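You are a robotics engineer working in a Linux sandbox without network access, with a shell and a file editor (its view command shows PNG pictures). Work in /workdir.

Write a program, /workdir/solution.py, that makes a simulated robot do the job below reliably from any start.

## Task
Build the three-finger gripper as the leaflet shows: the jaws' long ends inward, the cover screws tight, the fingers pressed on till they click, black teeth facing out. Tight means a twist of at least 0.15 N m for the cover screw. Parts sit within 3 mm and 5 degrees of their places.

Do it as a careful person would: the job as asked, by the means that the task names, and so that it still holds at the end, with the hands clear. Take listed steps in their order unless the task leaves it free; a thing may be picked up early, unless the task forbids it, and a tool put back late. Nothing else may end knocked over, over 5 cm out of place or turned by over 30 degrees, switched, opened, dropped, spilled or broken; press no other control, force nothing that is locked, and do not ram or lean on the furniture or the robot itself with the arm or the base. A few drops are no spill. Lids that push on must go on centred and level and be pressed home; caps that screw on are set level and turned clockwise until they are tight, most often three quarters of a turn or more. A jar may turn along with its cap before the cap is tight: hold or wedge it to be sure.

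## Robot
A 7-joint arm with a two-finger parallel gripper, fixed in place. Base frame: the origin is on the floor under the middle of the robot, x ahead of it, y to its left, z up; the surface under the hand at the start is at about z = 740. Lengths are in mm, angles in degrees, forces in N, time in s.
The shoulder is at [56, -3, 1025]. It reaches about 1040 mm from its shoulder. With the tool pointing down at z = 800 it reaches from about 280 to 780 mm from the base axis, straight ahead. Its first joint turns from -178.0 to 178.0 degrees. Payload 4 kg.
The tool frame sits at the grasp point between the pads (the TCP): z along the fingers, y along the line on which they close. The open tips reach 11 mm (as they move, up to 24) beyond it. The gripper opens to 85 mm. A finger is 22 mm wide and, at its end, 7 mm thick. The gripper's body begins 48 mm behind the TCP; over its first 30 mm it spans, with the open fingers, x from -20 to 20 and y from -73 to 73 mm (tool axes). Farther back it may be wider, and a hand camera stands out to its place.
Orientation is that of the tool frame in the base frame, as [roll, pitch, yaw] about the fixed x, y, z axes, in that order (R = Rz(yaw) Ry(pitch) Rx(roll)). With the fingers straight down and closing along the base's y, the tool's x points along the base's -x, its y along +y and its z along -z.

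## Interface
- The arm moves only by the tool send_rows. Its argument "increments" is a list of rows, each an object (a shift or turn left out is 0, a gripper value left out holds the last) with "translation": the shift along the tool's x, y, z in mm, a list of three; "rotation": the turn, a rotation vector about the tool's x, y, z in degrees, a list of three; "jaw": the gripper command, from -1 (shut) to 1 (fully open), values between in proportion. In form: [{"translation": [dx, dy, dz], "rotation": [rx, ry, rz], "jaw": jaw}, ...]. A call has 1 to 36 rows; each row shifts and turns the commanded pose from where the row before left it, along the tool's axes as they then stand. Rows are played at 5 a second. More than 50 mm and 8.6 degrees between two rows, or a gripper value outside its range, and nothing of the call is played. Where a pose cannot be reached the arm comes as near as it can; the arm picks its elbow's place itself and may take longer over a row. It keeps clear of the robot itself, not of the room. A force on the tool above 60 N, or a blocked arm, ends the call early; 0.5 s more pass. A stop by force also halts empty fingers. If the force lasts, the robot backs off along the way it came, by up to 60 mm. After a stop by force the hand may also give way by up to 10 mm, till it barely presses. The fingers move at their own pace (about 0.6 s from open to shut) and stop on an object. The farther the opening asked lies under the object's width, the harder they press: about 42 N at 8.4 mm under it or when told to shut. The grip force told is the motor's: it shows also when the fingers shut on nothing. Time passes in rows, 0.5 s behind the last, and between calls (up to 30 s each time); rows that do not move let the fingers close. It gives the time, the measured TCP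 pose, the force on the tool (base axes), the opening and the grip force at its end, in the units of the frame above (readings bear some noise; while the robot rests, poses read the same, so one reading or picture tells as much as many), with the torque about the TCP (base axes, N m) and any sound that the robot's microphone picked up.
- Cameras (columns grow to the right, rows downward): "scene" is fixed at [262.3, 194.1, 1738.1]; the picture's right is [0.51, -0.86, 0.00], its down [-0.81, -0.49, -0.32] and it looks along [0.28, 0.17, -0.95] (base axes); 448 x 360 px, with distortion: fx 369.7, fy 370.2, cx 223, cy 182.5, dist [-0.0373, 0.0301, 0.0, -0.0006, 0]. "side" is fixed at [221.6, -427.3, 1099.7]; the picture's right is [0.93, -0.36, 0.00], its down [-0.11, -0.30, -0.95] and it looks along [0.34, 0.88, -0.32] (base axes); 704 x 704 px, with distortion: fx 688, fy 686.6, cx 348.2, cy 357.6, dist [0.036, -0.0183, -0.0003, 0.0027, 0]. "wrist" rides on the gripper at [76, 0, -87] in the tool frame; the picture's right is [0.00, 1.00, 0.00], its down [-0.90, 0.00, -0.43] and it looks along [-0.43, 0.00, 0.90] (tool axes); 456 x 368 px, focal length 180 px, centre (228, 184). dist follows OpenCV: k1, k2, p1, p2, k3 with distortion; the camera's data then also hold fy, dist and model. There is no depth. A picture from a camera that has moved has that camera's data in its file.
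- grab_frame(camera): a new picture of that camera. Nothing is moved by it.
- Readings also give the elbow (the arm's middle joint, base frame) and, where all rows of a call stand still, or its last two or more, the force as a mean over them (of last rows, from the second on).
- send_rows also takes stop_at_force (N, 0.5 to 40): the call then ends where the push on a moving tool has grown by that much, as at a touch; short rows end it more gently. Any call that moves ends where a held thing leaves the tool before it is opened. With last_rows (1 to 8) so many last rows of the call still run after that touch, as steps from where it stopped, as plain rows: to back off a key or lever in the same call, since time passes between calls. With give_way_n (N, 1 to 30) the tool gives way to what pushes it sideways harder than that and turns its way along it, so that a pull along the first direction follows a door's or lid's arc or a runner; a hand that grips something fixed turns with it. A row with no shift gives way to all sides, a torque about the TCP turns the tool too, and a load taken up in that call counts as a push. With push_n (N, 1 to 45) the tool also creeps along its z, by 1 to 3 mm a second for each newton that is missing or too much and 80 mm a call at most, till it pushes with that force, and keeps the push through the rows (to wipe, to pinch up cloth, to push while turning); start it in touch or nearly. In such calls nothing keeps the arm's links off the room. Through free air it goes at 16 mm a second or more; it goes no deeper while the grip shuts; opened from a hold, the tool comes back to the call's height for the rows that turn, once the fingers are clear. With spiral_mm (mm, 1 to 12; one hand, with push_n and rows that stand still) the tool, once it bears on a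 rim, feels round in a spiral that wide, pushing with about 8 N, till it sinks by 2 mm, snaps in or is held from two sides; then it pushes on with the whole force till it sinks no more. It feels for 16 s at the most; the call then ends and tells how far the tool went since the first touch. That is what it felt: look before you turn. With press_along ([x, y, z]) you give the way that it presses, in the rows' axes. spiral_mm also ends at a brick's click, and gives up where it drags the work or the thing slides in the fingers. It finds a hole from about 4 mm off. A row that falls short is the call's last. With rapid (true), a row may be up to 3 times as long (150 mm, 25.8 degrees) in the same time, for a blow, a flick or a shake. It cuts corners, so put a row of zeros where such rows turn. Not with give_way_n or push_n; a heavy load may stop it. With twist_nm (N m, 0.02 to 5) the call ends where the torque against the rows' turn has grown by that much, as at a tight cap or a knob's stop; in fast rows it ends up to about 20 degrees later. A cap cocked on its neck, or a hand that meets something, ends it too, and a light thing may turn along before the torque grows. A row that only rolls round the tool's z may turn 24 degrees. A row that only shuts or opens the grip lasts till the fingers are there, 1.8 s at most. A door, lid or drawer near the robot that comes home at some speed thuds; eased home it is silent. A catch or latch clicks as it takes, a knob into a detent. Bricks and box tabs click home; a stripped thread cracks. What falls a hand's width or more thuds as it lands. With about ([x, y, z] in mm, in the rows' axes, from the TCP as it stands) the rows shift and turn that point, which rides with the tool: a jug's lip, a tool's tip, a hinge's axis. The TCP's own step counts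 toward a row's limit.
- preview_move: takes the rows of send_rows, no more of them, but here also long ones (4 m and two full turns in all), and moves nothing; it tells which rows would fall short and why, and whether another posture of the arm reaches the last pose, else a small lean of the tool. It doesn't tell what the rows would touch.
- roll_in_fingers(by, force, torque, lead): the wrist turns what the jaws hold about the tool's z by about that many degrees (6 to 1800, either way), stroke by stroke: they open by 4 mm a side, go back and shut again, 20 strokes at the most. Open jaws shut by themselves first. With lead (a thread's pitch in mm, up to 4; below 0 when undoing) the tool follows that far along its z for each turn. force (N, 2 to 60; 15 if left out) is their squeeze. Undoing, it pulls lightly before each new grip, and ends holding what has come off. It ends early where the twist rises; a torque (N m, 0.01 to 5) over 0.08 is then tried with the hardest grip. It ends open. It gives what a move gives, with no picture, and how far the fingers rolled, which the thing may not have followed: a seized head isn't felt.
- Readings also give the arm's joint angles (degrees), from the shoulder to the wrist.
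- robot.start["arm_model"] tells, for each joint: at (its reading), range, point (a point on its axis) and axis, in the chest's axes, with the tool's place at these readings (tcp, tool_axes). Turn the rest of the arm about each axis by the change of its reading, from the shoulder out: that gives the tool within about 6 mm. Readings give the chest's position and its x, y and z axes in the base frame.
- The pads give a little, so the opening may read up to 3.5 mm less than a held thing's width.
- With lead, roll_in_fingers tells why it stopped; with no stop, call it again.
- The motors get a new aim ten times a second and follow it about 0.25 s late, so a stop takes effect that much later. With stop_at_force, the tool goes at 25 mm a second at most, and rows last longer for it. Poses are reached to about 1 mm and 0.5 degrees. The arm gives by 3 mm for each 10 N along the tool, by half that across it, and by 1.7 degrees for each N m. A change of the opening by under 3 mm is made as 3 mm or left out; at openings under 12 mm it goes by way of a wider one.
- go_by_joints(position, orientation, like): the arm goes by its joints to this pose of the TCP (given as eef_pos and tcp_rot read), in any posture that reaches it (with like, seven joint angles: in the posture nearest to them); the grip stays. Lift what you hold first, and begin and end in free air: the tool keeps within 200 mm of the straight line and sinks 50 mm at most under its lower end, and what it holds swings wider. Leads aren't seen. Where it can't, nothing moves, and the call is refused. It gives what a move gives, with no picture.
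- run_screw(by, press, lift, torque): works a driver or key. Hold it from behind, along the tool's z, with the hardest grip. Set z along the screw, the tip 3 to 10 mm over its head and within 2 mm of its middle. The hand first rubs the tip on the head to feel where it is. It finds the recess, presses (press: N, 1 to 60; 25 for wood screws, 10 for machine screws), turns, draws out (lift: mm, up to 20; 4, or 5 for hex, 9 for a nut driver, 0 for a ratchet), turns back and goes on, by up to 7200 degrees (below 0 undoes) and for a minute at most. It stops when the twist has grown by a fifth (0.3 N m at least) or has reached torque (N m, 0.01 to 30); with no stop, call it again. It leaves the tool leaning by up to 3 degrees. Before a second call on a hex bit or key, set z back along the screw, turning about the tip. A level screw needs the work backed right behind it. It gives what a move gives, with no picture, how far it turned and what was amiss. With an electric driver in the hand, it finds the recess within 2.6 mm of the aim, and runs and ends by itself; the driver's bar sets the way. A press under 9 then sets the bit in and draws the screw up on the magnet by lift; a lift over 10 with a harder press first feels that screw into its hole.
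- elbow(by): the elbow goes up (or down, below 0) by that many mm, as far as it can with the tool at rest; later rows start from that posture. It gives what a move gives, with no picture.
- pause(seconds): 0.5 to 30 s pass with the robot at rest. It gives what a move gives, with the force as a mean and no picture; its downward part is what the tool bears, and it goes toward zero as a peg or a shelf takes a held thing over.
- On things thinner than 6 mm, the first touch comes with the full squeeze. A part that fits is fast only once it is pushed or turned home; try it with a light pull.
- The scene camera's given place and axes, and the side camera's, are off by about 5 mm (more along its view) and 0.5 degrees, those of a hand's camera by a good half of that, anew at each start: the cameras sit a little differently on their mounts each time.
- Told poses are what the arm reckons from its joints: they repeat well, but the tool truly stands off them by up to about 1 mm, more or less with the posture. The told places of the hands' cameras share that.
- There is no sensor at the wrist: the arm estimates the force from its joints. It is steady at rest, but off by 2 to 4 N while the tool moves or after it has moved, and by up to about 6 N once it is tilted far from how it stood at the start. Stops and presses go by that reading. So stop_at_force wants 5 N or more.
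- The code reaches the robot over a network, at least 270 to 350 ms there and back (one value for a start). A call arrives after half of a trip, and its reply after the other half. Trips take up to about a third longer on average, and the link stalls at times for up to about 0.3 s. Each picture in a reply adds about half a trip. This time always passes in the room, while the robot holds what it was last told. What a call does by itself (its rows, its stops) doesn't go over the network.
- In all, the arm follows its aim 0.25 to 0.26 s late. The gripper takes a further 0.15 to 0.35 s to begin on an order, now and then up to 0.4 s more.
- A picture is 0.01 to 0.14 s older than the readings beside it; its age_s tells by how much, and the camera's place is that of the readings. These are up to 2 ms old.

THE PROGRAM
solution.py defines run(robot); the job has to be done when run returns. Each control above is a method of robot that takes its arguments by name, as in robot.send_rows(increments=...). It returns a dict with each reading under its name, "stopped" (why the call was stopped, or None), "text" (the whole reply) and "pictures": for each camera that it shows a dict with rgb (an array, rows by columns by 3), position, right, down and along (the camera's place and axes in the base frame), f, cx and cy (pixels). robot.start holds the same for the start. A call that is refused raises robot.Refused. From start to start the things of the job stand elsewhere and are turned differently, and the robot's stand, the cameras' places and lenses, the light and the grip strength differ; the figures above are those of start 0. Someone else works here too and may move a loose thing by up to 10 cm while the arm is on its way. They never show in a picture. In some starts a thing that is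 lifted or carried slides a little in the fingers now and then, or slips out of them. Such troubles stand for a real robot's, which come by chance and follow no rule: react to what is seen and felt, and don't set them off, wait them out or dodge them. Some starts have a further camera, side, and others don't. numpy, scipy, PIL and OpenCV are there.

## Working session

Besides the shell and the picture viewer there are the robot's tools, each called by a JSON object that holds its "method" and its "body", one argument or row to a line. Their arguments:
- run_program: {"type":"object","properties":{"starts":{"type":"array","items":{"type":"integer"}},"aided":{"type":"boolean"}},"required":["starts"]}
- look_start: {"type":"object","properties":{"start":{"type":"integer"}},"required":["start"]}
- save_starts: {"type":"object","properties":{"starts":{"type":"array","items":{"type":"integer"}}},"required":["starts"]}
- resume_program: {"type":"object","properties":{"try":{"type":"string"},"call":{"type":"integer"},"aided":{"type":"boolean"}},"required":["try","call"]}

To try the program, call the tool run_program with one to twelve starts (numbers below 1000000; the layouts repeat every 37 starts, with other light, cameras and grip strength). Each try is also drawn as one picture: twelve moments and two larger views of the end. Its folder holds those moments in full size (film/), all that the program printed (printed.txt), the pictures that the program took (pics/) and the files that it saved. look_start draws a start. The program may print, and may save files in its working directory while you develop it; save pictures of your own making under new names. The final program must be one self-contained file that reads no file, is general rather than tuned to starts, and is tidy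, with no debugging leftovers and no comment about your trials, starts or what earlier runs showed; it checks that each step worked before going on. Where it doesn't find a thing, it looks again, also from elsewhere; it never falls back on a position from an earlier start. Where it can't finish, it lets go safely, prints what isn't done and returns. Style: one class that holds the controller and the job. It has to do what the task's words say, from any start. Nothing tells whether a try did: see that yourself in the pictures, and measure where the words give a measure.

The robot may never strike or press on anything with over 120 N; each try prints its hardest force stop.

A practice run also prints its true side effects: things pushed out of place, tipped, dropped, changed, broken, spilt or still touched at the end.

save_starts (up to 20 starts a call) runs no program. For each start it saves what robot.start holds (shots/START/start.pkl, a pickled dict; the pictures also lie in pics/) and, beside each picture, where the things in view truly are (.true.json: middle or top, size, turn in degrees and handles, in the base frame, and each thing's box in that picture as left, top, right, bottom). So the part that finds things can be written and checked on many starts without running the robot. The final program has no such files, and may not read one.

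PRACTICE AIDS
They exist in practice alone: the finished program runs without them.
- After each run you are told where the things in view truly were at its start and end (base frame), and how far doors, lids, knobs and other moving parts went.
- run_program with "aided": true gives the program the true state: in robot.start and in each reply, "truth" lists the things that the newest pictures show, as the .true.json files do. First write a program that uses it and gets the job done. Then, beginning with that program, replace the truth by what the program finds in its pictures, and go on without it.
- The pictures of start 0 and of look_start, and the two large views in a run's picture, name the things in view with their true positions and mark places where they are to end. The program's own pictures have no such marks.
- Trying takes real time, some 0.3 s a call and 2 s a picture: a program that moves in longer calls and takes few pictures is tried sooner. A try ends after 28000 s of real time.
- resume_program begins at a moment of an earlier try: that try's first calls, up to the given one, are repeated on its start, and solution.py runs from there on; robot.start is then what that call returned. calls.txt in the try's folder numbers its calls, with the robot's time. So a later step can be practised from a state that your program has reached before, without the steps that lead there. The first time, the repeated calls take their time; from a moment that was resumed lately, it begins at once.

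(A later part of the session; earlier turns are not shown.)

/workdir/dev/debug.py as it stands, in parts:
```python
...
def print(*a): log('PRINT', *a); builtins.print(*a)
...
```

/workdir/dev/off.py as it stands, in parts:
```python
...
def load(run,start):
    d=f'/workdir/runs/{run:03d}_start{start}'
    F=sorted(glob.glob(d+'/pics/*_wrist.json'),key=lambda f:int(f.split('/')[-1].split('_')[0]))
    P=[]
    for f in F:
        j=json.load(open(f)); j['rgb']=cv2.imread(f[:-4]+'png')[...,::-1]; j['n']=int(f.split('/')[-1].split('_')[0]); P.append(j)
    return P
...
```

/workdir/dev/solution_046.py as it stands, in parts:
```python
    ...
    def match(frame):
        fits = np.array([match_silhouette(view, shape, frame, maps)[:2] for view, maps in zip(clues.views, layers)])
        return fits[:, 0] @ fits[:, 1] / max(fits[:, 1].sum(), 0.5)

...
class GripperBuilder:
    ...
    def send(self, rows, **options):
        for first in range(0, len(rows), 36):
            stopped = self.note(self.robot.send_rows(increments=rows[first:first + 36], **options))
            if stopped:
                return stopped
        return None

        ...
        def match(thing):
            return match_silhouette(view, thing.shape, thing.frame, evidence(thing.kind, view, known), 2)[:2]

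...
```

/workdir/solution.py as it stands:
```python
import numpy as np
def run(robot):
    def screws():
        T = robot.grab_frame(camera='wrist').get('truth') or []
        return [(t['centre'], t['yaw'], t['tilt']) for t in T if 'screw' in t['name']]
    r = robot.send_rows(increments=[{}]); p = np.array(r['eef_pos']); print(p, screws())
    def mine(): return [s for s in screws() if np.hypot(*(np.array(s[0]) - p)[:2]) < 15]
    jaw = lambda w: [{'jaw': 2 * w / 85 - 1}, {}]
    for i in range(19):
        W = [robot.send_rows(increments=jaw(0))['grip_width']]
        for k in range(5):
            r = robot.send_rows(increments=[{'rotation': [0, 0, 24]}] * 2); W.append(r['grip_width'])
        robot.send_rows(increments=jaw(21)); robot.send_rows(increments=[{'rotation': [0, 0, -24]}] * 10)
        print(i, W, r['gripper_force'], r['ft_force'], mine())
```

{"method": "resume_program", "body": {
  "try": "046_start126",
  "call": 366,
  "aided": true
}}

```text
start 126: the program ran to its end; ended at 1027 s after 173 calls; force stops 0; side effects: none; picture: runs/047_start126/film.png
truly, at the start (base frame, mm): gripper piston middle [304.0, 434.0, 772.0], turned -109.0 degrees; bronze gland ring middle [558.0, 391.0, 744.0], turned -155.0 degrees; wedge cone middle [406.0, 217.0, 747.0], turned 54.0 degrees; gripper cover middle [595.0, 640.0, 750.0], turned -38.0 degrees; base jaw middle [509.0, 138.0, 757.0], turned 157.0 degrees; base jaw middle [496.0, -8.0, 757.0], turned 128.0 degrees; base jaw middle [772.0, 87.0, 757.0], turned 78.0 degrees; gripper finger middle [560.0, -86.0, 750.0], turned 18.0 degrees; cover screw middle [700.0, 92.0, 773.0], turned -90.0 degrees; gripper finger middle [606.0, 92.0, 750.0], turned 45.0 degrees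; cover screw middle [700.0, 56.0, 773.0], turned -90.0 degrees; gripper finger middle [660.0, 17.0, 750.0], turned 70.0 degrees; cover screw middle [700.0, 20.0, 773.0], turned -90.0 degrees
truly, at the end (base frame, mm): gripper piston middle [575.0, 250.0, 804.0], turned -139.0 degrees; bronze gland ring middle [575.0, 250.0, 794.0], turned -127.0 degrees; wedge cone middle [575.0, 250.0, 804.0], turned 83.0 degrees; gripper cover middle [576.0, 250.0, 822.0], turned -90.0 degrees; base jaw middle [557.0, 219.0, 815.0], turned -119.0 degrees; base jaw middle [557.0, 282.0, 815.0], turned 120.0 degrees; base jaw middle [611.0, 250.0, 815.0], turned 0.0 degrees; gripper finger middle [560.0, -86.0, 750.0], turned 18.0 degrees; cover screw middle [597.0, 288.0, 815.0], turned -52.0 degrees; gripper finger middle [606.0, 92.0, 750.0], turned 45.0 degrees; cover screw middle [531.0, 250.0, 822.0], turned -30.0 degrees; gripper finger middle [660.0, 17.0, 750.0], turned 70.0 degrees; cover screw middle [597.0, 212.0, 822.0], turned -1.0 degrees; gripper leaflet middle [878.0, 350.0, 873.0], turned -95.0 degrees; yellow t-handle hex key middle [700.0, -42.0, 800.0], turned -180.0 degrees
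[597.1 289.  843.5] [([597.0, 288.0, 822.0], -30.0, 0), ([531.0, 250.0, 822.0], -30.0, 0), ([597.0, 212.0, 822.0], -1.0, 0)]
0 [12.7, 12.7, 12.7, 12.7, 12.7, 12.7] 26.7 [0.6, -1.4, -1.3] [([597.0, 288.0, 822.0], 96.0, 0)]
1 [12.7, 12.7, 12.7, 12.5, 12.5, 12.5] 26.9 [0.7, 0.3, -0.7] [([597.0, 288.0, 821.0], -139.0, 0)]
2 [12.5, 12.5, 12.7, 12.7, 12.7, 12.7] 27.1 [0.3, -1.2, 0.9] [([597.0, 288.0, 820.0], -17.0, 0)]
3 [12.7, 12.7, 12.7, 12.7, 12.7, 12.7] 26.7 [-0.4, 0.3, -0.9] [([597.0, 288.0, 819.0], 105.0, 0)]
4 [12.7, 12.7, 12.7, 12.7, 12.7, 12.7] 26.6 [-1.4, -0.5, 1.2] [([597.0, 288.0, 818.0], -134.0, 0)]
5 [12.7, 12.7, 12.7, 12.7, 12.7, 12.7] 26.4 [-0.3, -0.2, -4.0] [([597.0, 288.0, 818.0], -13.0, 0)]
6 [12.7, 12.7, 12.7, 12.7, 12.7, 12.7] 26.5 [-0.8, -1.0, -0.7] [([597.0, 288.0, 817.0], 107.0, 0)]
7 [12.7, 12.7, 12.7, 12.7, 12.7, 12.7] 26.3 [1.6, -3.1, 0.5] [([597.0, 288.0, 816.0], -133.0, 0)]
8 [12.7, 12.7, 12.7, 12.7, 12.7, 12.7] 26.3 [-0.7, 0.3, 0.5] [([597.0, 288.0, 815.0], -13.0, 0)]
9 [12.7, 12.7, 13.2, 12.7, 13.2, 12.7] 26.5 [-1.2, -1.2, 0.4] [([597.0, 288.0, 815.0], -46.0, 0)]
10 [12.7, 12.7, 12.7, 12.7, 13.2, 12.7] 26.0 [-1.0, -1.3, 0.4] [([597.0, 288.0, 815.0], -47.0, 0)]
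11 [12.7, 12.0, 12.0, 12.7, 13.2, 12.7] 27.1 [0.2, -0.2, 5.1] [([597.0, 288.0, 815.0], -48.0, 0)]
12 [12.7, 13.2, 12.7, 12.7, 13.2, 12.7] 27.0 [0.0, 0.1, -0.4] [([597.0, 288.0, 815.0], -49.0, 0)]
13 [12.7, 13.2, 12.7, 12.7, 13.2, 12.7] 26.4 [-0.6, -0.8, -1.7] [([597.0, 288.0, 815.0], -49.0, 0)]
14 [12.7, 11.5, 12.5, 12.7, 13.2, 12.7] 26.6 [-1.7, -1.2, 3.1] [([597.0, 288.0, 815.0], -50.0, 0)]
15 [12.7, 11.5, 12.5, 13.2, 13.2, 12.5] 26.4 [-2.1, -1.1, 1.9] [([597.0, 288.0, 815.0], -50.0, 0)]
16 [12.7, 13.2, 12.7, 12.7, 13.2, 12.7] 26.5 [-0.2, 1.5, 0.0] [([597.0, 288.0, 815.0], -51.0, 0)]
17 [12.7, 13.2, 12.7, 12.7, 13.2, 12.7] 27.1 [0.5, 0.8, -0.8] [([597.0, 288.0, 815.0], -51.0, 0)]
18 [12.7, 13.2, 12.7, 12.7, 13.2, 12.7] 26.8 [0.6, -0.7, 0.9] [([597.0, 288.0, 815.0], -52.0, 0)]
```

```bash
cd /workdir; cp dev/solution_046.py solution.py; cat > dev/rise.py <<'E'
import glob,re,numpy as np,collections
free=collections.Counter(); late=collections.Counter(); n=0
for f in sorted(glob.glob('runs/*/log.txt')):
    L=open(f).read().split('\n')
    idx=[i for i,l in enumerate(L) if l.startswith('TIGHTEN')]
    for i in idx:
        calls=[]
        for l in L[i+1:]:
            if l.startswith(('FEEL','TIGHTEN','PRINT')): break
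            m=re.match(r'\s+#\d+ t\d+ send(\d+) .* w ([\d.]+) q',l)
            if m: calls.append((int(m[1]),float(m[2])))
        S=[[w for _,w in calls[k-7:k-1]] for k in range(7,len(calls)) if calls[k][0]==10 and all(c[0]==2 for c in calls[k-7:k])]
        if len(S)<9: continue
        n+=1
        for j,w in enumerate(S):
            r=round((np.array(w)-np.minimum.accumulate(w)).max(),1)
            if j<8: free[r]+=1
            elif j>=10: late[r]+=1
            if j<8 and r>0.3: print(f,j,w)
print(n,'screws'); print('free',sorted(free.items())); print('late',sorted(late.items()))
E
python3 dev/rise.py
```

```text
runs/023_start25/log.txt 1 [12.9, 12.9, 12.9, 12.5, 12.5, 12.9]
runs/023_start3/log.txt 0 [12.8, 12.4, 12.4, 12.8, 12.8, 12.8]
runs/023_start3/log.txt 0 [12.8, 12.8, 12.8, 12.4, 12.4, 12.8]
runs/025_start12/log.txt 0 [12.7, 12.7, 12.3, 12.7, 12.7, 12.7]
runs/025_start18/log.txt 1 [12.4, 12.4, 12.4, 12.8, 12.8, 12.8]
runs/025_start18/log.txt 0 [12.4, 12.4, 12.4, 12.4, 12.8, 12.8]
runs/025_start21/log.txt 2 [12.8, 12.4, 12.8, 12.8, 12.8, 12.8]
runs/025_start5/log.txt 1 [12.4, 12.4, 12.8, 12.8, 12.8, 12.8]
runs/025_start5/log.txt 0 [12.4, 12.4, 12.4, 12.4, 12.8, 12.8]
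runs/025_start9/log.txt 1 [12.7, 12.3, 12.3, 12.3, 12.7, 12.7]
runs/028_start10/log.txt 3 [12.4, 12.4, 12.8, 12.8, 12.8, 12.8]
runs/028_start10/log.txt 1 [12.4, 12.8, 12.8, 12.8, 12.8, 12.8]
runs/028_start33/log.txt 1 [12.4, 12.4, 12.4, 12.4, 12.4, 12.9]
runs/028_start36/log.txt 0 [12.9, 12.2, 12.2, 12.9, 12.9, 12.9]
runs/029_start38/log.txt 1 [12.4, 12.4, 12.8, 12.8, 12.8, 12.8]
runs/029_start50/log.txt 3 [12.4, 12.8, 12.8, 12.8, 12.8, 12.8]
runs/029_start50/log.txt 0 [12.4, 12.4, 12.4, 12.4, 12.8, 12.8]
runs/029_start54/log.txt 1 [12.4, 12.4, 12.4, 12.4, 12.4, 12.8]
runs/029_start54/log.txt 0 [12.4, 12.4, 12.4, 12.4, 12.8, 12.8]
runs/029_start56/log.txt 0 [12.8, 12.8, 12.4, 12.4, 12.8, 12.8]
runs/029_start56/log.txt 0 [12.4, 12.4, 12.4, 12.8, 12.8, 12.8]
runs/029_start65/log.txt 0 [12.4, 12.4, 12.4, 12.8, 12.8, 12.8]
runs/029_start68/log.txt 0 [12.4, 12.4, 12.4, 12.4, 12.4, 12.8]
runs/030_start35/log.txt 2 [12.7, 12.7, 12.7, 13.2, 13.2, 13.2]
runs/030_start35/log.txt 3 [12.7, 12.7, 12.7, 13.2, 12.7, 12.7]
runs/030_start76/log.txt 3 [12.2, 12.9, 12.9, 12.9, 12.9, 12.9]
runs/030_start76/log.txt 3 [12.9, 12.9, 12.2, 12.2, 12.9, 12.9]
runs/030_start79/log.txt 1 [12.4, 12.4, 12.4, 12.4, 12.8, 12.8]
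runs/030_start82/log.txt 0 [12.3, 12.3, 12.8, 12.8, 12.8, 12.8]
runs/030_start92/log.txt 1 [12.3, 12.3, 12.9, 12.9, 12.9, 12.9]
runs/030_start95/log.txt 2 [12.4, 12.8, 12.8, 12.8, 12.8, 12.8]
144 screws
free [(np.float64(0.0), 1106), (np.float64(0.2), 2), (np.float64(0.3), 13), (np.float64(0.4), 23), (np.float64(0.5), 4), (np.float64(0.6), 1), (np.float64(0.7), 3)]
late [(np.float64(0.6), 2), (np.float64(0.7), 7), (np.float64(0.8), 13), (np.float64(0.9), 12), (np.float64(1.0), 10), (np.float64(1.1), 8), (np.float64(1.2), 18), (np.float64(1.3), 10), (np.float64(1.4), 4), (np.float64(1.5), 8), (np.float64(1.6), 29), (np.float64(1.7), 15), (np.float64(1.8), 1), (np.float64(2.0), 2), (np.float64(2.1), 1)]
```

```bash
cd /workdir; cmp solution.py dev/solution_046.py && echo same
```

```text
same
```

{"method": "run_program", "body": {
  "starts": [136,137,138,139,140,141,142,143,144,145,146,147]
}}

```text
start 136: the program ran to its end; ended at 1642 s after 830 calls; force stops 0; side effects: none; picture: runs/048_start136/film.png
truly, at the start (base frame, mm): gripper piston middle [675.0, -270.0, 772.0], turned 158.0 degrees; bronze gland ring middle [602.0, -208.0, 744.0], turned -126.0 degrees; wedge cone middle [473.0, -225.0, 747.0], turned -49.0 degrees; gripper cover middle [761.0, -118.0, 750.0], turned -27.0 degrees; base jaw middle [371.0, -473.0, 757.0], turned 162.0 degrees; base jaw middle [385.0, -383.0, 757.0], turned 155.0 degrees; base jaw middle [227.0, -300.0, 757.0], turned 87.0 degrees; gripper finger middle [280.0, -404.0, 750.0], turned 35.0 degrees; cover screw middle [525.0, -536.0, 773.0], turned -135.0 degrees; gripper finger middle [454.0, -409.0, 750.0], turned 136.0 degrees; cover screw middle [499.0, -562.0, 773.0], turned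 -135.0 degrees; gripper finger middle [601.0, -477.0, 750.0], turned -138.0 degrees; cover screw middle [474.0, -587.0, 773.0], turned -135.0 degrees
truly, at the end (base frame, mm): gripper piston middle [548.0, -336.0, 804.0], turned 142.0 degrees; bronze gland ring middle [548.0, -336.0, 794.0], turned -112.0 degrees; wedge cone middle [548.0, -335.0, 804.0], turned -22.0 degrees; gripper cover middle [548.0, -336.0, 822.0], turned -15.0 degrees; base jaw middle [558.0, -302.0, 815.0], turned 75.0 degrees; base jaw middle [515.0, -345.0, 815.0], turned -165.0 degrees; base jaw middle [573.0, -362.0, 815.0], turned -45.0 degrees; gripper finger middle [559.0, -295.0, 846.0], turned 75.0 degrees; cover screw middle [537.0, -378.0, 815.0], turned -165.0 degrees; gripper finger middle [578.0, -366.0, 846.0], turned -45.0 degrees; cover screw middle [517.0, -305.0, 815.0], turned -121.0 degrees; gripper finger middle [508.0, -347.0, 846.0], turned -165.0 degrees; cover screw middle [590.0, -325.0, 815.0], turned -76.0 degrees; yellow t-handle hex key middle [430.0, -631.0, 800.0], turned 135.0 degrees; gripper leaflet middle [815.0, -524.0, 873.0], turned -132.0 degrees
The gripper is built.

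start 137: the program ran to its end; ended at 1733 s after 874 calls; force stops 0; side effects: none; picture: runs/048_start137/film.png
truly, at the start (base frame, mm): gripper piston middle [435.0, 190.0, 772.0], turned 133.0 degrees; bronze gland ring middle [367.0, 376.0, 744.0], turned 96.0 degrees; wedge cone middle [633.0, 471.0, 747.0], turned -145.0 degrees; gripper cover middle [712.0, 290.0, 750.0], turned 15.0 degrees; base jaw middle [377.0, 96.0, 757.0], turned -146.0 degrees; base jaw middle [448.0, 341.0, 757.0], turned -68.0 degrees; base jaw middle [733.0, 118.0, 757.0], turned -12.0 degrees; gripper finger middle [410.0, 10.0, 750.0], turned -177.0 degrees; cover screw middle [700.0, 42.0, 773.0], turned -90.0 degrees; gripper finger middle [654.0, -37.0, 750.0], turned 58.0 degrees; cover screw middle [700.0, 6.0, 773.0], turned -90.0 degrees; gripper finger middle [474.0, 95.0, 750.0], turned -68.0 degrees; cover screw middle [700.0, -30.0, 773.0], turned -90.0 degrees
truly, at the end (base frame, mm): gripper piston middle [575.0, 200.0, 804.0], turned 119.0 degrees; bronze gland ring middle [575.0, 200.0, 794.0], turned 98.0 degrees; wedge cone middle [575.0, 200.0, 804.0], turned -142.0 degrees; gripper cover middle [574.0, 199.0, 822.0], turned 30.0 degrees; base jaw middle [558.0, 169.0, 815.0], turned -120.0 degrees; base jaw middle [557.0, 231.0, 815.0], turned 120.0 degrees; base jaw middle [611.0, 200.0, 815.0], turned 0.0 degrees; gripper finger middle [554.0, 164.0, 846.0], turned -120.0 degrees; cover screw middle [597.0, 238.0, 815.0], turned -48.0 degrees; gripper finger middle [617.0, 200.0, 846.0], turned 0.0 degrees; cover screw middle [531.0, 200.0, 815.0], turned -47.0 degrees; gripper finger middle [554.0, 236.0, 846.0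], turned 120.0 degrees; cover screw middle [597.0, 162.0, 815.0], turned -18.0 degrees; yellow t-handle hex key middle [700.0, -92.0, 800.0], turned -180.0 degrees; gripper leaflet middle [905.0, 113.0, 873.0], turned -89.0 degrees
The gripper is built.

start 138: the program ran to its end; ended at 1671 s after 825 calls; force stops 0; side effects: none; picture: runs/048_start138/film.png
truly, at the start (base frame, mm): gripper piston middle [725.0, 241.0, 772.0], turned -119.0 degrees; bronze gland ring middle [347.0, 265.0, 744.0], turned -37.0 degrees; wedge cone middle [664.0, 463.0, 747.0], turned 155.0 degrees; gripper cover middle [416.0, 127.0, 750.0], turned -123.0 degrees; base jaw middle [681.0, 160.0, 757.0], turned 54.0 degrees; base jaw middle [626.0, 234.0, 757.0], turned 51.0 degrees; base jaw middle [413.0, -33.0, 757.0], turned -104.0 degrees; gripper finger middle [558.0, -18.0, 750.0], turned -129.0 degrees; cover screw middle [700.0, -58.0, 773.0], turned -90.0 degrees; gripper finger middle [583.0, -146.0, 750.0], turned 129.0 degrees; cover screw middle [700.0, -94.0, 773.0], turned -90.0 degrees; gripper finger middle [730.0, 90.0, 750.0], turned -87.0 degrees; cover screw middle [700.0, -130.0, 773.0], turned -90.0 degrees
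truly, at the end (base frame, mm): gripper piston middle [575.0, 100.0, 804.0], turned -119.0 degrees; bronze gland ring middle [575.0, 100.0, 794.0], turned -22.0 degrees; wedge cone middle [575.0, 100.0, 804.0], turned 157.0 degrees; gripper cover middle [576.0, 100.0, 822.0], turned -89.0 degrees; base jaw middle [558.0, 131.0, 815.0], turned 120.0 degrees; base jaw middle [611.0, 100.0, 815.0], turned 0.0 degrees; base jaw middle [557.0, 69.0, 815.0], turned -120.0 degrees; gripper finger middle [555.0, 136.0, 846.0], turned 120.0 degrees; cover screw middle [597.0, 138.0, 815.0], turned -52.0 degrees; gripper finger middle [554.0, 63.0, 846.0], turned -120.0 degrees; cover screw middle [531.0, 100.0, 815.0], turned -50.0 degrees; gripper finger middle [617.0, 100.0, 846.0], turned 0.0 degrees; cover screw middle [597.0, 62.0, 815.0], turned -67.0 degrees; yellow t-handle hex key middle [700.0, -192.0, 800.0], turned -180.0 degrees; gripper leaflet middle [894.0, 219.0, 873.0], turned -93.0 degrees
The gripper is built.

start 139: the program ran to its end; ended at 1642 s after 827 calls; force stops 0; side effects: none; picture: runs/048_start139/film.png
truly, at the start (base frame, mm): gripper piston middle [356.0, 429.0, 772.0], turned 35.0 degrees; bronze gland ring middle [448.0, 318.0, 744.0], turned 90.0 degrees; wedge cone middle [506.0, 435.0, 747.0], turned 48.0 degrees; gripper cover middle [673.0, 411.0, 750.0], turned -55.0 degrees; base jaw middle [632.0, 15.0, 757.0], turned 164.0 degrees; base jaw middle [556.0, -202.0, 757.0], turned -83.0 degrees; base jaw middle [688.0, 135.0, 757.0], turned 102.0 degrees; gripper finger middle [689.0, 243.0, 750.0], turned 14.0 degrees; cover screw middle [700.0, 42.0, 773.0], turned -90.0 degrees; gripper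 finger middle [737.0, 144.0, 750.0], turned -173.0 degrees; cover screw middle [700.0, 6.0, 773.0], turned -90.0 degrees; gripper finger middle [372.0, -59.0, 750.0], turned -112.0 degrees; cover screw middle [700.0, -30.0, 773.0], turned -90.0 degrees; yellow t-handle hex key middle [700.0, -92.0, 800.0], turned -180.0 degrees
truly, at the end (base frame, mm): gripper piston middle [575.0, 200.0, 804.0], turned 4.0 degrees; bronze gland ring middle [575.0, 200.0, 794.0], turned 104.0 degrees; wedge cone middle [575.0, 200.0, 804.0], turned 67.0 degrees; gripper cover middle [575.0, 201.0, 822.0], turned -90.0 degrees; base jaw middle [557.0, 170.0, 815.0], turned -120.0 degrees; base jaw middle [611.0, 201.0, 815.0], turned 0.0 degrees; base jaw middle [558.0, 231.0, 815.0], turned 120.0 degrees; gripper finger middle [617.0, 201.0, 846.0], turned 0.0 degrees; cover screw middle [597.0, 238.0, 815.0], turned -55.0 degrees; gripper finger middle [554.0, 164.0, 846.0], turned -120.0 degrees; cover screw middle [531.0, 200.0, 815.0], turned -53.0 degrees; gripper finger middle [555.0, 236.0, 846.0], turned 120.0 degrees; cover screw middle [597.0, 162.0, 815.0], turned -25.0 degrees; yellow t-handle hex key middle [700.0, -92.0, 800.0], turned -180.0 degrees; gripper leaflet middle [877.0, 88.0, 873.0], turned -90.0 degrees
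The gripper is built.

start 140: the program ran to its end; ended at 1682 s after 867 calls; force stops 0; side effects: none; picture: runs/048_start140/film.png
truly, at the start (base frame, mm): gripper piston middle [388.0, 326.0, 772.0], turned -169.0 degrees; bronze gland ring middle [515.0, 121.0, 744.0], turned 173.0 degrees; wedge cone middle [434.0, 22.0, 747.0], turned -168.0 degrees; gripper cover middle [673.0, 237.0, 750.0], turned -62.0 degrees; base jaw middle [643.0, -128.0, 757.0], turned 170.0 degrees; base jaw middle [541.0, -130.0, 757.0], turned -20.0 degrees; base jaw middle [576.0, -188.0, 757.0], turned 71.0 degrees; gripper finger middle [617.0, -307.0, 750.0], turned -151.0 degrees; cover screw middle [700.0, -158.0, 773.0], turned -90.0 degrees; gripper finger middle [453.0, -388.0, 750.0], turned 143.0 degrees; cover screw middle [700.0, -194.0, 773.0], turned -90.0 degrees; gripper finger middle [450.0, -47.0, 750.0], turned -173.0 degrees; cover screw middle [700.0, -230.0, 773.0], turned -90.0 degrees
truly, at the end (base frame, mm): gripper piston middle [575.0, 0.0, 804.0], turned 145.0 degrees; bronze gland ring middle [575.0, 0.0, 794.0], turned -158.0 degrees; wedge cone middle [575.0, 0.0, 804.0], turned -141.0 degrees; gripper cover middle [574.0, 0.0, 822.0], turned -90.0 degrees; base jaw middle [557.0, -30.0, 815.0], turned -120.0 degrees; base jaw middle [610.0, 0.0, 815.0], turned 0.0 degrees; base jaw middle [558.0, 31.0, 815.0], turned 120.0 degrees; gripper finger middle [554.0, 36.0, 846.0], turned 120.0 degrees; cover screw middle [531.0, 0.0, 815.0], turned -51.0 degrees; gripper finger middle [554.0, -36.0, 846.0], turned -120.0 degrees; cover screw middle [597.0, 38.0, 815.0], turned -47.0 degrees; gripper finger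 middle [617.0, 0.0, 846.0], turned 0.0 degrees; cover screw middle [597.0, -38.0, 815.0], turned -64.0 degrees; yellow t-handle hex key middle [700.0, -292.0, 800.0], turned 180.0 degrees; gripper leaflet middle [886.0, 53.0, 873.0], turned -95.0 degrees
The gripper is built.

start 141: the program ran to its end; ended at 1635 s after 838 calls; force stops 0; side effects: none; picture: runs/048_start141/film.png
truly, at the start (base frame, mm): gripper piston middle [714.0, 156.0, 772.0], turned -67.0 degrees; bronze gland ring middle [473.0, 545.0, 744.0], turned 33.0 degrees; wedge cone middle [592.0, 333.0, 747.0], turned -9.0 degrees; gripper cover middle [390.0, 296.0, 750.0], turned 55.0 degrees; base jaw middle [426.0, 168.0, 757.0], turned -177.0 degrees; base jaw middle [505.0, 88.0, 757.0], turned -168.0 degrees; base jaw middle [580.0, -113.0, 757.0], turned 94.0 degrees; gripper finger middle [614.0, -12.0, 750.0], turned -105.0 degrees; cover screw middle [700.0, 42.0, 773.0], turned -90.0 degrees; gripper finger middle [703.0, 249.0, 750.0], turned 48.0 degrees; cover screw middle [700.0, 6.0, 773.0], turned -90.0 degrees; gripper finger middle [357.0, 15.0, 750.0], turned 69.0 degrees; cover screw middle [700.0, -30.0, 773.0], turned -90.0 degrees
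truly, at the end (base frame, mm): gripper piston middle [575.0, 200.0, 804.0], turned -66.0 degrees; bronze gland ring middle [575.0, 200.0, 794.0], turned 37.0 degrees; wedge cone middle [575.0, 200.0, 804.0], turned 23.0 degrees; gripper cover middle [575.0, 200.0, 822.0], turned 30.0 degrees; base jaw middle [557.0, 170.0, 815.0], turned -120.0 degrees; base jaw middle [557.0, 231.0, 815.0], turned 120.0 degrees; base jaw middle [611.0, 201.0, 815.0], turned 0.0 degrees; gripper finger middle [617.0, 201.0, 846.0], turned 0.0 degrees; cover screw middle [597.0, 238.0, 815.0], turned -50.0 degrees; gripper finger middle [554.0, 236.0, 846.0], turned 120.0 degrees; cover screw middle [531.0, 200.0, 815.0], turned -49.0 degrees; gripper finger middle [554.0, 164.0, 846.0], turned -120.0 degrees; cover screw middle [597.0, 162.0, 815.0], turned -20.0 degrees; gripper leaflet middle [869.0, 158.0, 873.0], turned -90.0 degrees; yellow t-handle hex key middle [700.0, -92.0, 800.0], turned -180.0 degrees
The gripper is built.

start 142: the program ran to its end; ended at 1941 s after 941 calls; force stops 0; side effects: none; picture: runs/048_start142/film.png
truly, at the start (base frame, mm): gripper piston middle [681.0, 149.0, 772.0], turned 0.0 degrees; bronze gland ring middle [384.0, 301.0, 744.0], turned -59.0 degrees; wedge cone middle [472.0, 161.0, 747.0], turned 170.0 degrees; gripper cover middle [636.0, 415.0, 750.0], turned -174.0 degrees; base jaw middle [734.0, -197.0, 757.0], turned 157.0 degrees; base jaw middle [587.0, -76.0, 757.0], turned -21.0 degrees; base jaw middle [423.0, 106.0, 757.0], turned 8.0 degrees; gripper finger middle [746.0, 59.0, 750.0], turned 80.0 degrees; cover screw middle [700.0, 42.0, 773.0], turned -90.0 degrees; gripper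 finger middle [685.0, 241.0, 750.0], turned 49.0 degrees; cover screw middle [700.0, 6.0, 773.0], turned -90.0 degrees; gripper finger middle [436.0, -163.0, 750.0], turned 73.0 degrees; cover screw middle [700.0, -30.0, 773.0], turned -90.0 degrees
truly, at the end (base frame, mm): gripper piston middle [575.0, 200.0, 804.0], turned 46.0 degrees; bronze gland ring middle [575.0, 200.0, 794.0], turned -37.0 degrees; wedge cone middle [575.0, 200.0, 804.0], turned -158.0 degrees; gripper cover middle [575.0, 200.0, 822.0], turned 150.0 degrees; base jaw middle [558.0, 170.0, 815.0], turned -120.0 degrees; base jaw middle [558.0, 231.0, 815.0], turned 120.0 degrees; base jaw middle [611.0, 200.0, 815.0], turned 0.0 degrees; gripper finger middle [554.0, 236.0, 846.0], turned 120.0 degrees; cover screw middle [597.0, 238.0, 815.0], turned -45.0 degrees; gripper finger middle [617.0, 200.0, 846.0], turned 0.0 degrees; cover screw middle [531.0, 200.0, 815.0], turned -48.0 degrees; gripper finger middle [555.0, 165.0, 846.0], turned -120.0 degrees; cover screw middle [597.0, 162.0, 815.0], turned -17.0 degrees; yellow t-handle hex key middle [700.0, -92.0, 800.0], turned -180.0 degrees; gripper leaflet middle [905.0, 185.0, 873.0], turned -92.0 degrees
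Setback: the part slipped out of the fingers.
Setback: the part slipped out of the fingers.
The gripper is built.

start 143: the program ran to its end; ended at 1702 s after 836 calls; force stops 0; side effects: none; picture: runs/048_start143/film.png
truly, at the start (base frame, mm): gripper piston middle [468.0, 223.0, 772.0], turned 165.0 degrees; bronze gland ring middle [529.0, 441.0, 744.0], turned 117.0 degrees; wedge cone middle [329.0, 404.0, 747.0], turned 16.0 degrees; gripper cover middle [664.0, 481.0, 750.0], turned 116.0 degrees; base jaw middle [706.0, 242.0, 757.0], turned -56.0 degrees; base jaw middle [436.0, 140.0, 757.0], turned -172.0 degrees; base jaw middle [652.0, -136.0, 757.0], turned -24.0 degrees; gripper finger middle [514.0, 315.0, 750.0], turned -47.0 degrees; cover screw middle [700.0, 42.0, 773.0], turned -90.0 degrees; gripper finger middle [603.0, -55.0, 750.0], turned -177.0 degrees; cover screw middle [700.0, 6.0, 773.0], turned -90.0 degrees; gripper finger middle [504.0, 32.0, 750.0], turned -32.0 degrees; cover screw middle [700.0, -30.0, 773.0], turned -90.0 degrees; yellow t-handle hex key middle [700.0, -92.0, 800.0], turned -180.0 degrees
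truly, at the end (base frame, mm): gripper piston middle [575.0, 200.0, 804.0], turned 150.0 degrees; bronze gland ring middle [575.0, 200.0, 794.0], turned 126.0 degrees; wedge cone middle [575.0, 200.0, 804.0], turned 20.0 degrees; gripper cover middle [575.0, 201.0, 822.0], turned 150.0 degrees; base jaw middle [611.0, 201.0, 815.0], turned 0.0 degrees; base jaw middle [557.0, 169.0, 815.0], turned -120.0 degrees; base jaw middle [557.0, 231.0, 815.0], turned 120.0 degrees; gripper finger middle [617.0, 201.0, 846.0], turned 0.0 degrees; cover screw middle [597.0, 238.0, 815.0], turned -51.0 degrees; gripper finger middle [554.0, 164.0, 846.0], turned -120.0 degrees; cover screw middle [531.0, 200.0, 815.0], turned -50.0 degrees; gripper finger middle [554.0, 237.0, 846.0], turned 120.0 degrees; cover screw middle [597.0, 162.0, 815.0], turned -21.0 degrees; yellow t-handle hex key middle [700.0, -92.0, 800.0], turned -180.0 degrees; gripper leaflet middle [890.0, 241.0, 873.0], turned -92.0 degrees
The gripper is built.

start 144: the program ran to its end; ended at 1925 s after 936 calls; force stops 0; side effects: none; picture: runs/048_start144/film.png
truly, at the start (base frame, mm): gripper piston middle [497.0, 235.0, 772.0], turned 12.0 degrees; bronze gland ring middle [591.0, 511.0, 744.0], turned 26.0 degrees; wedge cone middle [512.0, 430.0, 747.0], turned 115.0 degrees; gripper cover middle [687.0, 282.0, 750.0], turned -117.0 degrees; base jaw middle [616.0, 1.0, 757.0], turned -53.0 degrees; base jaw middle [743.0, 153.0, 757.0], turned -75.0 degrees; base jaw middle [556.0, -40.0, 757.0], turned -40.0 degrees; gripper finger middle [551.0, -216.0, 750.0], turned 51.0 degrees; cover screw middle [700.0, -58.0, 773.0], turned -90.0 degrees; gripper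 finger middle [744.0, 19.0, 750.0], turned 69.0 degrees; cover screw middle [700.0, -94.0, 773.0], turned -90.0 degrees; gripper finger middle [690.0, 145.0, 750.0], turned 168.0 degrees; cover screw middle [700.0, -130.0, 773.0], turned -90.0 degrees; yellow t-handle hex key middle [700.0, -192.0, 800.0], turned -180.0 degrees
truly, at the end (base frame, mm): gripper piston middle [575.0, 100.0, 804.0], turned -5.0 degrees; bronze gland ring middle [575.0, 100.0, 794.0], turned 8.0 degrees; wedge cone middle [575.0, 100.0, 804.0], turned 113.0 degrees; gripper cover middle [575.0, 101.0, 822.0], turned -90.0 degrees; base jaw middle [557.0, 131.0, 815.0], turned 120.0 degrees; base jaw middle [558.0, 69.0, 815.0], turned -120.0 degrees; base jaw middle [610.0, 101.0, 815.0], turned 0.0 degrees; gripper finger middle [554.0, 64.0, 846.0], turned -120.0 degrees; cover screw middle [597.0, 138.0, 815.0], turned -44.0 degrees; gripper finger middle [554.0, 137.0, 846.0], turned 120.0 degrees; cover screw middle [531.0, 100.0, 815.0], turned -43.0 degrees; gripper finger middle [617.0, 101.0, 846.0], turned 0.0 degrees; cover screw middle [597.0, 62.0, 815.0], turned -60.0 degrees; yellow t-handle hex key middle [700.0, -192.0, 800.0], turned -180.0 degrees; gripper leaflet middle [911.0, 155.0, 873.0], turned -90.0 degrees
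The gripper is built.

start 145: the program ran to its end; ended at 1717 s after 862 calls; force stops 0; side effects: none; picture: runs/048_start145/film.png
truly, at the start (base frame, mm): gripper piston middle [507.0, 537.0, 772.0], turned -150.0 degrees; bronze gland ring middle [443.0, 671.0, 744.0], turned 81.0 degrees; wedge cone middle [635.0, 618.0, 747.0], turned -140.0 degrees; gripper cover middle [422.0, 330.0, 750.0], turned 61.0 degrees; base jaw middle [810.0, 145.0, 757.0], turned 57.0 degrees; base jaw middle [319.0, 132.0, 757.0], turned -76.0 degrees; base jaw middle [526.0, -48.0, 757.0], turned 90.0 degrees; gripper finger middle [442.0, 187.0, 750.0], turned 73.0 degrees; cover screw middle [700.0, 142.0, 773.0], turned -90.0 degrees; gripper finger middle [342.0, 203.0, 750.0], turned -104.0 degrees; cover screw middle [700.0, 106.0, 773.0], turned -90.0 degrees; gripper finger middle [514.0, 112.0, 750.0], turned -153.0 degrees; cover screw middle [700.0, 70.0, 773.0], turned -90.0 degrees; yellow t-handle hex key middle [700.0, 8.0, 800.0], turned -180.0 degrees
truly, at the end (base frame, mm): gripper piston middle [575.0, 301.0, 804.0], turned -166.0 degrees; bronze gland ring middle [575.0, 300.0, 794.0], turned 37.0 degrees; wedge cone middle [575.0, 301.0, 804.0], turned -143.0 degrees; gripper cover middle [576.0, 300.0, 822.0], turned 30.0 degrees; base jaw middle [557.0, 331.0, 815.0], turned 120.0 degrees; base jaw middle [611.0, 301.0, 815.0], turned 0.0 degrees; base jaw middle [558.0, 270.0, 815.0], turned -120.0 degrees; gripper finger middle [617.0, 301.0, 846.0], turned 0.0 degrees; cover screw middle [597.0, 338.0, 815.0], turned -46.0 degrees; gripper finger middle [554.0, 337.0, 846.0], turned 120.0 degrees; cover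 screw middle [531.0, 300.0, 815.0], turned -46.0 degrees; gripper finger middle [555.0, 264.0, 846.0], turned -120.0 degrees; cover screw middle [597.0, 262.0, 815.0], turned -15.0 degrees; gripper leaflet middle [846.0, 429.0, 873.0], turned -77.0 degrees; yellow t-handle hex key middle [700.0, 8.0, 800.0], turned -180.0 degrees
The gripper is built.

start 146: the program ran to its end; ended at 1647 s after 826 calls; force stops 0; side effects: none; picture: runs/048_start146/film.png
truly, at the start (base frame, mm): gripper piston middle [600.0, 360.0, 772.0], turned -78.0 degrees; bronze gland ring middle [615.0, 446.0, 744.0], turned -90.0 degrees; wedge cone middle [404.0, 427.0, 747.0], turned -5.0 degrees; gripper cover middle [609.0, 642.0, 750.0], turned -125.0 degrees; base jaw middle [510.0, 63.0, 757.0], turned -79.0 degrees; base jaw middle [449.0, 158.0, 757.0], turned -117.0 degrees; base jaw middle [399.0, 0.0, 757.0], turned -180.0 degrees; gripper finger middle [688.0, 306.0, 750.0], turned -35.0 degrees; cover screw middle [700.0, 42.0, 773.0], turned -90.0 degrees; gripper finger middle [382.0, 73.0, 750.0], turned 157.0 degrees; cover screw middle [700.0, 6.0, 773.0], turned -90.0 degrees; gripper finger middle [778.0, -22.0, 750.0], turned -109.0 degrees; cover screw middle [700.0, -30.0, 773.0], turned -90.0 degrees
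truly, at the end (base frame, mm): gripper piston middle [575.0, 200.0, 804.0], turned -92.0 degrees; bronze gland ring middle [575.0, 200.0, 794.0], turned -92.0 degrees; wedge cone middle [575.0, 201.0, 804.0], turned -7.0 degrees; gripper cover middle [576.0, 201.0, 822.0], turned 150.0 degrees; base jaw middle [611.0, 201.0, 815.0], turned 0.0 degrees; base jaw middle [557.0, 169.0, 815.0], turned -120.0 degrees; base jaw middle [558.0, 231.0, 815.0], turned 120.0 degrees; gripper finger middle [555.0, 236.0, 846.0], turned 120.0 degrees; cover screw middle [597.0, 238.0, 815.0], turned -54.0 degrees; gripper finger middle [554.0, 163.0, 846.0], turned -120.0 degrees; cover screw middle [531.0, 200.0, 815.0], turned -66.0 degrees; gripper finger middle [617.0, 201.0, 846.0], turned 0.0 degrees; cover screw middle [597.0, 162.0, 815.0], turned -22.0 degrees; yellow t-handle hex key middle [700.0, -92.0, 800.0], turned -180.0 degrees; gripper leaflet middle [898.0, 237.0, 873.0], turned -86.0 degrees
The gripper is built.

start 147: the program ran to its end; ended at 1831 s after 931 calls; force stops 0; side effects: none; picture: runs/048_start147/film.png
truly, at the start (base frame, mm): gripper piston middle [461.0, 272.0, 772.0], turned -158.0 degrees; bronze gland ring middle [453.0, 567.0, 744.0], turned 54.0 degrees; wedge cone middle [406.0, 412.0, 747.0], turned -94.0 degrees; gripper cover middle [689.0, 413.0, 750.0], turned -8.0 degrees; base jaw middle [750.0, 78.0, 757.0], turned -39.0 degrees; base jaw middle [739.0, 217.0, 757.0], turned -72.0 degrees; base jaw middle [661.0, -133.0, 757.0], turned 127.0 degrees; gripper finger middle [631.0, 110.0, 750.0], turned -54.0 degrees; cover screw middle [700.0, 92.0, 773.0], turned -90.0 degrees;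 gripper finger middle [523.0, 90.0, 750.0], turned 109.0 degrees; cover screw middle [700.0, 56.0, 773.0], turned -90.0 degrees; gripper finger middle [500.0, -46.0, 750.0], turned -124.0 degrees; cover screw middle [700.0, 20.0, 773.0], turned -90.0 degrees
truly, at the end (base frame, mm): gripper piston middle [575.0, 250.0, 804.0], turned -158.0 degrees; bronze gland ring middle [574.0, 250.0, 794.0], turned 67.0 degrees; wedge cone middle [575.0, 250.0, 804.0], turned -82.0 degrees; gripper cover middle [574.0, 250.0, 822.0], turned 30.0 degrees; base jaw middle [611.0, 251.0, 815.0], turned 0.0 degrees; base jaw middle [557.0, 281.0, 815.0], turned 120.0 degrees; base jaw middle [557.0, 219.0, 815.0], turned -120.0 degrees; gripper finger middle [554.0, 214.0, 846.0], turned -120.0 degrees; cover screw middle [597.0, 288.0, 815.0], turned -49.0 degrees; gripper finger middle [554.0, 286.0, 846.0], turned 120.0 degrees; cover screw middle [531.0, 250.0, 815.0], turned -45.0 degrees; gripper finger middle [617.0, 251.0, 846.0], turned 0.0 degrees; cover screw middle [597.0, 212.0, 815.0], turned -15.0 degrees; yellow t-handle hex key middle [700.0, -42.0, 800.0], turned -180.0 degrees; gripper leaflet middle [910.0, 234.0, 873.0], turned -91.0 degrees
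Setback: the part slipped out of the fingers.
Setback: a screw does not come down tight.
The gripper is built.
```

```bash
cd /workdir; cmp solution.py dev/solution_046.py && echo "solution.py == solution_046.py"
ls shots | tr '\n' ' '; echo; python3 - <<'E'
import json,glob
for s in (34,):
    for f in sorted(glob.glob(f'/workdir/shots/{s}/**/*.true.json',recursive=True)):
        d=json.load(open(f)); T=d if isinstance(d,list) else d.get('things',d)
        print(f,[(t['name'],t.get('centre'),t.get('yaw'),t.get('size')) for t in T if 'leaflet' in t['name']])
E
grep -h -o "'name': 'gripper leaflet'[^}]*" -r runs/*start34/*.txt runs/*start71/*.txt runs/*start108/*.txt 2>/dev/null | head; ls runs | grep -E 'start(34|71|108|145)$'; ls runs/048_start145 runs/048_start145/film; cat runs/048_start145/printed.txt
```

```text
solution.py == solution_046.py
0 1 10 11 12 13 14 15 16 17 18 19 2 20 21 22 23 24 25 26 27 28 29 3 30 31 32 33 34 35 36 37 38 39 4 5 6 7 8 9 
/workdir/shots/34/pics/000_scene.true.json []
/workdir/shots/34/pics/000_side.true.json []
/workdir/shots/34/pics/000_wrist.true.json []
017_start34
018_start34
019_start34
020_start34
021_start34
023_start34
024_start34
029_start71
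031_start108
038_start108
048_start145
runs/048_start145:
calls.txt
film
film.png
pics
printed.txt
solution.py

runs/048_start145/film:
00_0s.png
01_46s.png
02_126s.png
03_183s.png
04_288s.png
05_404s.png
06_621s.png
07_855s.png
08_1055s.png
09_1235s.png
10_1525s.png
11_1717s.png
The gripper is built.
```

View /workdir/runs/048_start145/film.png

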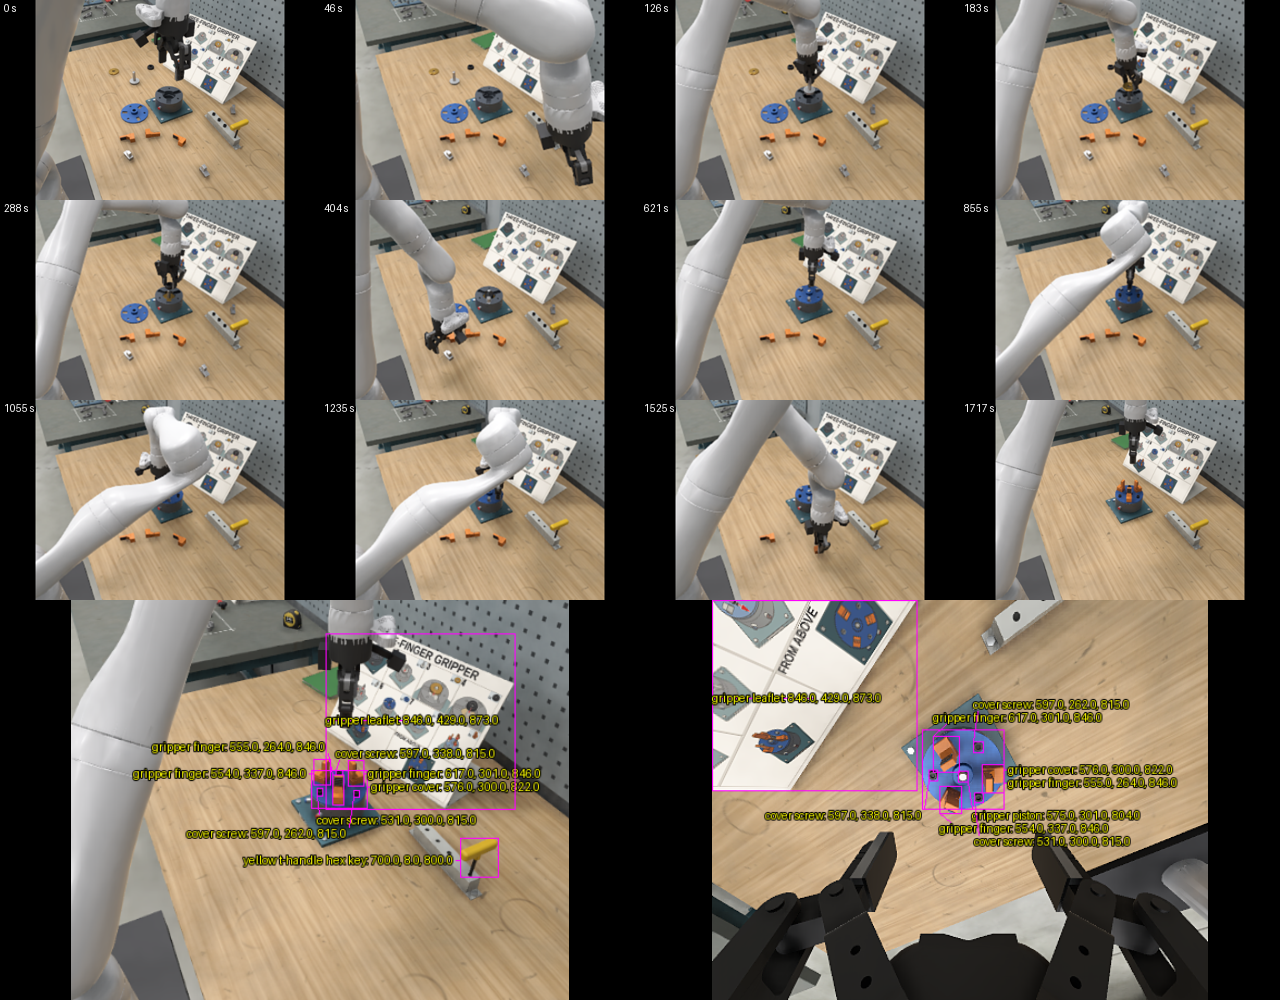

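```bash
cd /workdir; python3 - <<'E'
import cv2,numpy as np
a,b=(cv2.imread(f'runs/048_start145/film/{n}.png',0).astype(np.float32) for n in ('00_0s','11_1717s'))
h,w=a.shape; print(a.shape)
box=(slice(int(.22*h),int(.48*h)),slice(int(.70*w),int(.88*w)))
print('leaflet shift px',cv2.phaseCorrelate(a[box].copy(),b[box].copy()),'mean diff',np.abs(a[box]-b[box]).mean())
E
for s in $(seq 138 147); do echo -n "$s: "; awk '$4=="grab_frame"{ if ($1-p>30) printf "%d(+%d) ", p, $1-p; p=$1 } END{print ""}' runs/048_start$s/calls.txt; done; cat dev/tq.py | head -20
```

```text
(400, 640)
leaflet shift px ((-0.00104515297043406, 0.009521368715859069), 0.9928112948014413) mean diff 5.0171404
138: 338(+105) 443(+105) 548(+104) 
139: 337(+105) 442(+105) 547(+105) 
140: 339(+105) 444(+105) 549(+105) 
141: 339(+105) 444(+105) 549(+104) 
142: 343(+105) 448(+105) 553(+104) 
143: 342(+105) 447(+105) 552(+105) 
144: 441(+105) 546(+105) 651(+104) 
145: 366(+105) 471(+105) 576(+104) 
146: 363(+105) 468(+97) 565(+104) 
147: 368(+130) 498(+33) 531(+105) 636(+104) 
"""tq.py RUN : per screw, true turn between its insertion and the end (mod 360)"""
import sys,glob,pickle,re,numpy as np
for d in sorted(glob.glob(f'/workdir/runs/{int(sys.argv[1]):03d}_start*')):
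    F=sorted(glob.glob(d+'/v*.pkl')); first={}; last={}
    for f in F:
        v=pickle.load(open(f,'rb'))
        if not v['truth'] or not v['fixed']: continue
        H=v['fixed'][0][1]
        for t in v['truth']:
            if 'screw' in t['name']:
                p=np.array(t['centre'],float); l=H[:3,:3].T@(p-H[:3,3])
                if abs(np.hypot(*l[:2])-44)<2 and p[2]<823.5:
                    k=int(round(np.degrees(np.arctan2(l[1],l[0]))/60))%6
                    if p[2]>820 : first[k]=t['yaw']
                    last[k]=(t['yaw'],p[2])
    print(d[-12:],[(round((first[k]-last[k][0]+180)%360-180),last[k][1]) for k in first])
```

```bash
cd /workdir; printf 'def run(robot):\n    robot.send_rows(increments=[{}])\n' > solution.py
```

```text
(no output)
```

{"method": "resume_program", "body": {
  "try": "048_start138",
  "call": 338
}}

```text
start 138: the program ran to its end; ended at 689 s after 1 calls; force stops 0; side effects: none; picture: runs/049_start138/film.png
truly, at the start (base frame, mm): gripper piston middle [725.0, 241.0, 772.0], turned -119.0 degrees; bronze gland ring middle [347.0, 265.0, 744.0], turned -37.0 degrees; wedge cone middle [664.0, 463.0, 747.0], turned 155.0 degrees; gripper cover middle [416.0, 127.0, 750.0], turned -123.0 degrees; base jaw middle [681.0, 160.0, 757.0], turned 54.0 degrees; base jaw middle [626.0, 234.0, 757.0], turned 51.0 degrees; base jaw middle [413.0, -33.0, 757.0], turned -104.0 degrees; gripper finger middle [558.0, -18.0, 750.0], turned -129.0 degrees; cover screw middle [700.0, -58.0, 773.0], turned -90.0 degrees; gripper finger middle [583.0, -146.0, 750.0], turned 129.0 degrees; cover screw middle [700.0, -94.0, 773.0], turned -90.0 degrees; gripper finger middle [730.0, 90.0,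 750.0], turned -87.0 degrees; cover screw middle [700.0, -130.0, 773.0], turned -90.0 degrees
truly, at the end (base frame, mm): gripper piston middle [575.0, 100.0, 804.0], turned -119.0 degrees; bronze gland ring middle [575.0, 100.0, 794.0], turned -22.0 degrees; wedge cone middle [575.0, 100.0, 804.0], turned 157.0 degrees; gripper cover middle [575.0, 100.0, 822.0], turned -90.0 degrees; base jaw middle [558.0, 131.0, 815.0], turned 120.0 degrees; base jaw middle [611.0, 101.0, 815.0], turned 0.0 degrees; base jaw middle [557.0, 69.0, 815.0], turned -120.0 degrees; gripper finger middle [558.0, -18.0, 750.0], turned -129.0 degrees; cover screw middle [597.0, 138.0, 822.0], turned -27.0 degrees; gripper finger middle [583.0, -146.0, 750.0], turned 129.0 degrees; cover screw middle [531.0, 100.0, 822.0], turned -27.0 degrees; gripper finger middle [730.0, 90.0, 750.0], turned -87.0 degrees; cover screw middle [597.0, 62.0, 822.0], turned -45.0 degrees; gripper leaflet middle [894.0, 219.0, 873.0], turned -93.0 degrees; yellow t-handle hex key middle [700.0, -192.0, 800.0], turned -180.0 degrees
```

{"method": "resume_program", "body": {
  "try": "048_start140",
  "call": 339
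}}

```text
start 140: the program ran to its end; ended at 662 s after 1 calls; force stops 0; side effects: none; picture: runs/050_start140/film.png
truly, at the start (base frame, mm): gripper piston middle [388.0, 326.0, 772.0], turned -169.0 degrees; bronze gland ring middle [515.0, 121.0, 744.0], turned 173.0 degrees; wedge cone middle [434.0, 22.0, 747.0], turned -168.0 degrees; gripper cover middle [673.0, 237.0, 750.0], turned -62.0 degrees; base jaw middle [643.0, -128.0, 757.0], turned 170.0 degrees; base jaw middle [541.0, -130.0, 757.0], turned -20.0 degrees; base jaw middle [576.0, -188.0, 757.0], turned 71.0 degrees; gripper finger middle [617.0, -307.0, 750.0], turned -151.0 degrees; cover screw middle [700.0, -158.0, 773.0], turned -90.0 degrees; gripper finger middle [453.0, -388.0, 750.0], turned 143.0 degrees; cover screw middle [700.0, -194.0, 773.0], turned -90.0 degrees; gripper finger middle [450.0, -47.0, 750.0], turned -173.0 degrees; cover screw middle [700.0, -230.0, 773.0], turned -90.0 degrees
truly, at the end (base frame, mm): gripper piston middle [575.0, 0.0, 804.0], turned 145.0 degrees; bronze gland ring middle [575.0, 0.0, 794.0], turned -158.0 degrees; wedge cone middle [575.0, 0.0, 804.0], turned -141.0 degrees; gripper cover middle [574.0, 0.0, 822.0], turned -90.0 degrees; base jaw middle [557.0, -31.0, 815.0], turned -120.0 degrees; base jaw middle [611.0, 0.0, 815.0], turned 0.0 degrees; base jaw middle [558.0, 30.0, 815.0], turned 120.0 degrees; gripper finger middle [617.0, -307.0, 750.0], turned -151.0 degrees; cover screw middle [531.0, 0.0, 822.0], turned -31.0 degrees; gripper finger middle [453.0, -388.0, 750.0], turned 143.0 degrees; cover screw middle [597.0, 38.0, 822.0], turned -30.0 degrees; gripper finger middle [450.0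, -47.0, 750.0], turned -173.0 degrees; cover screw middle [597.0, -38.0, 822.0], turned -45.0 degrees; yellow t-handle hex key middle [700.0, -292.0, 800.0], turned 180.0 degrees; gripper leaflet middle [886.0, 53.0, 873.0], turned -95.0 degrees
```

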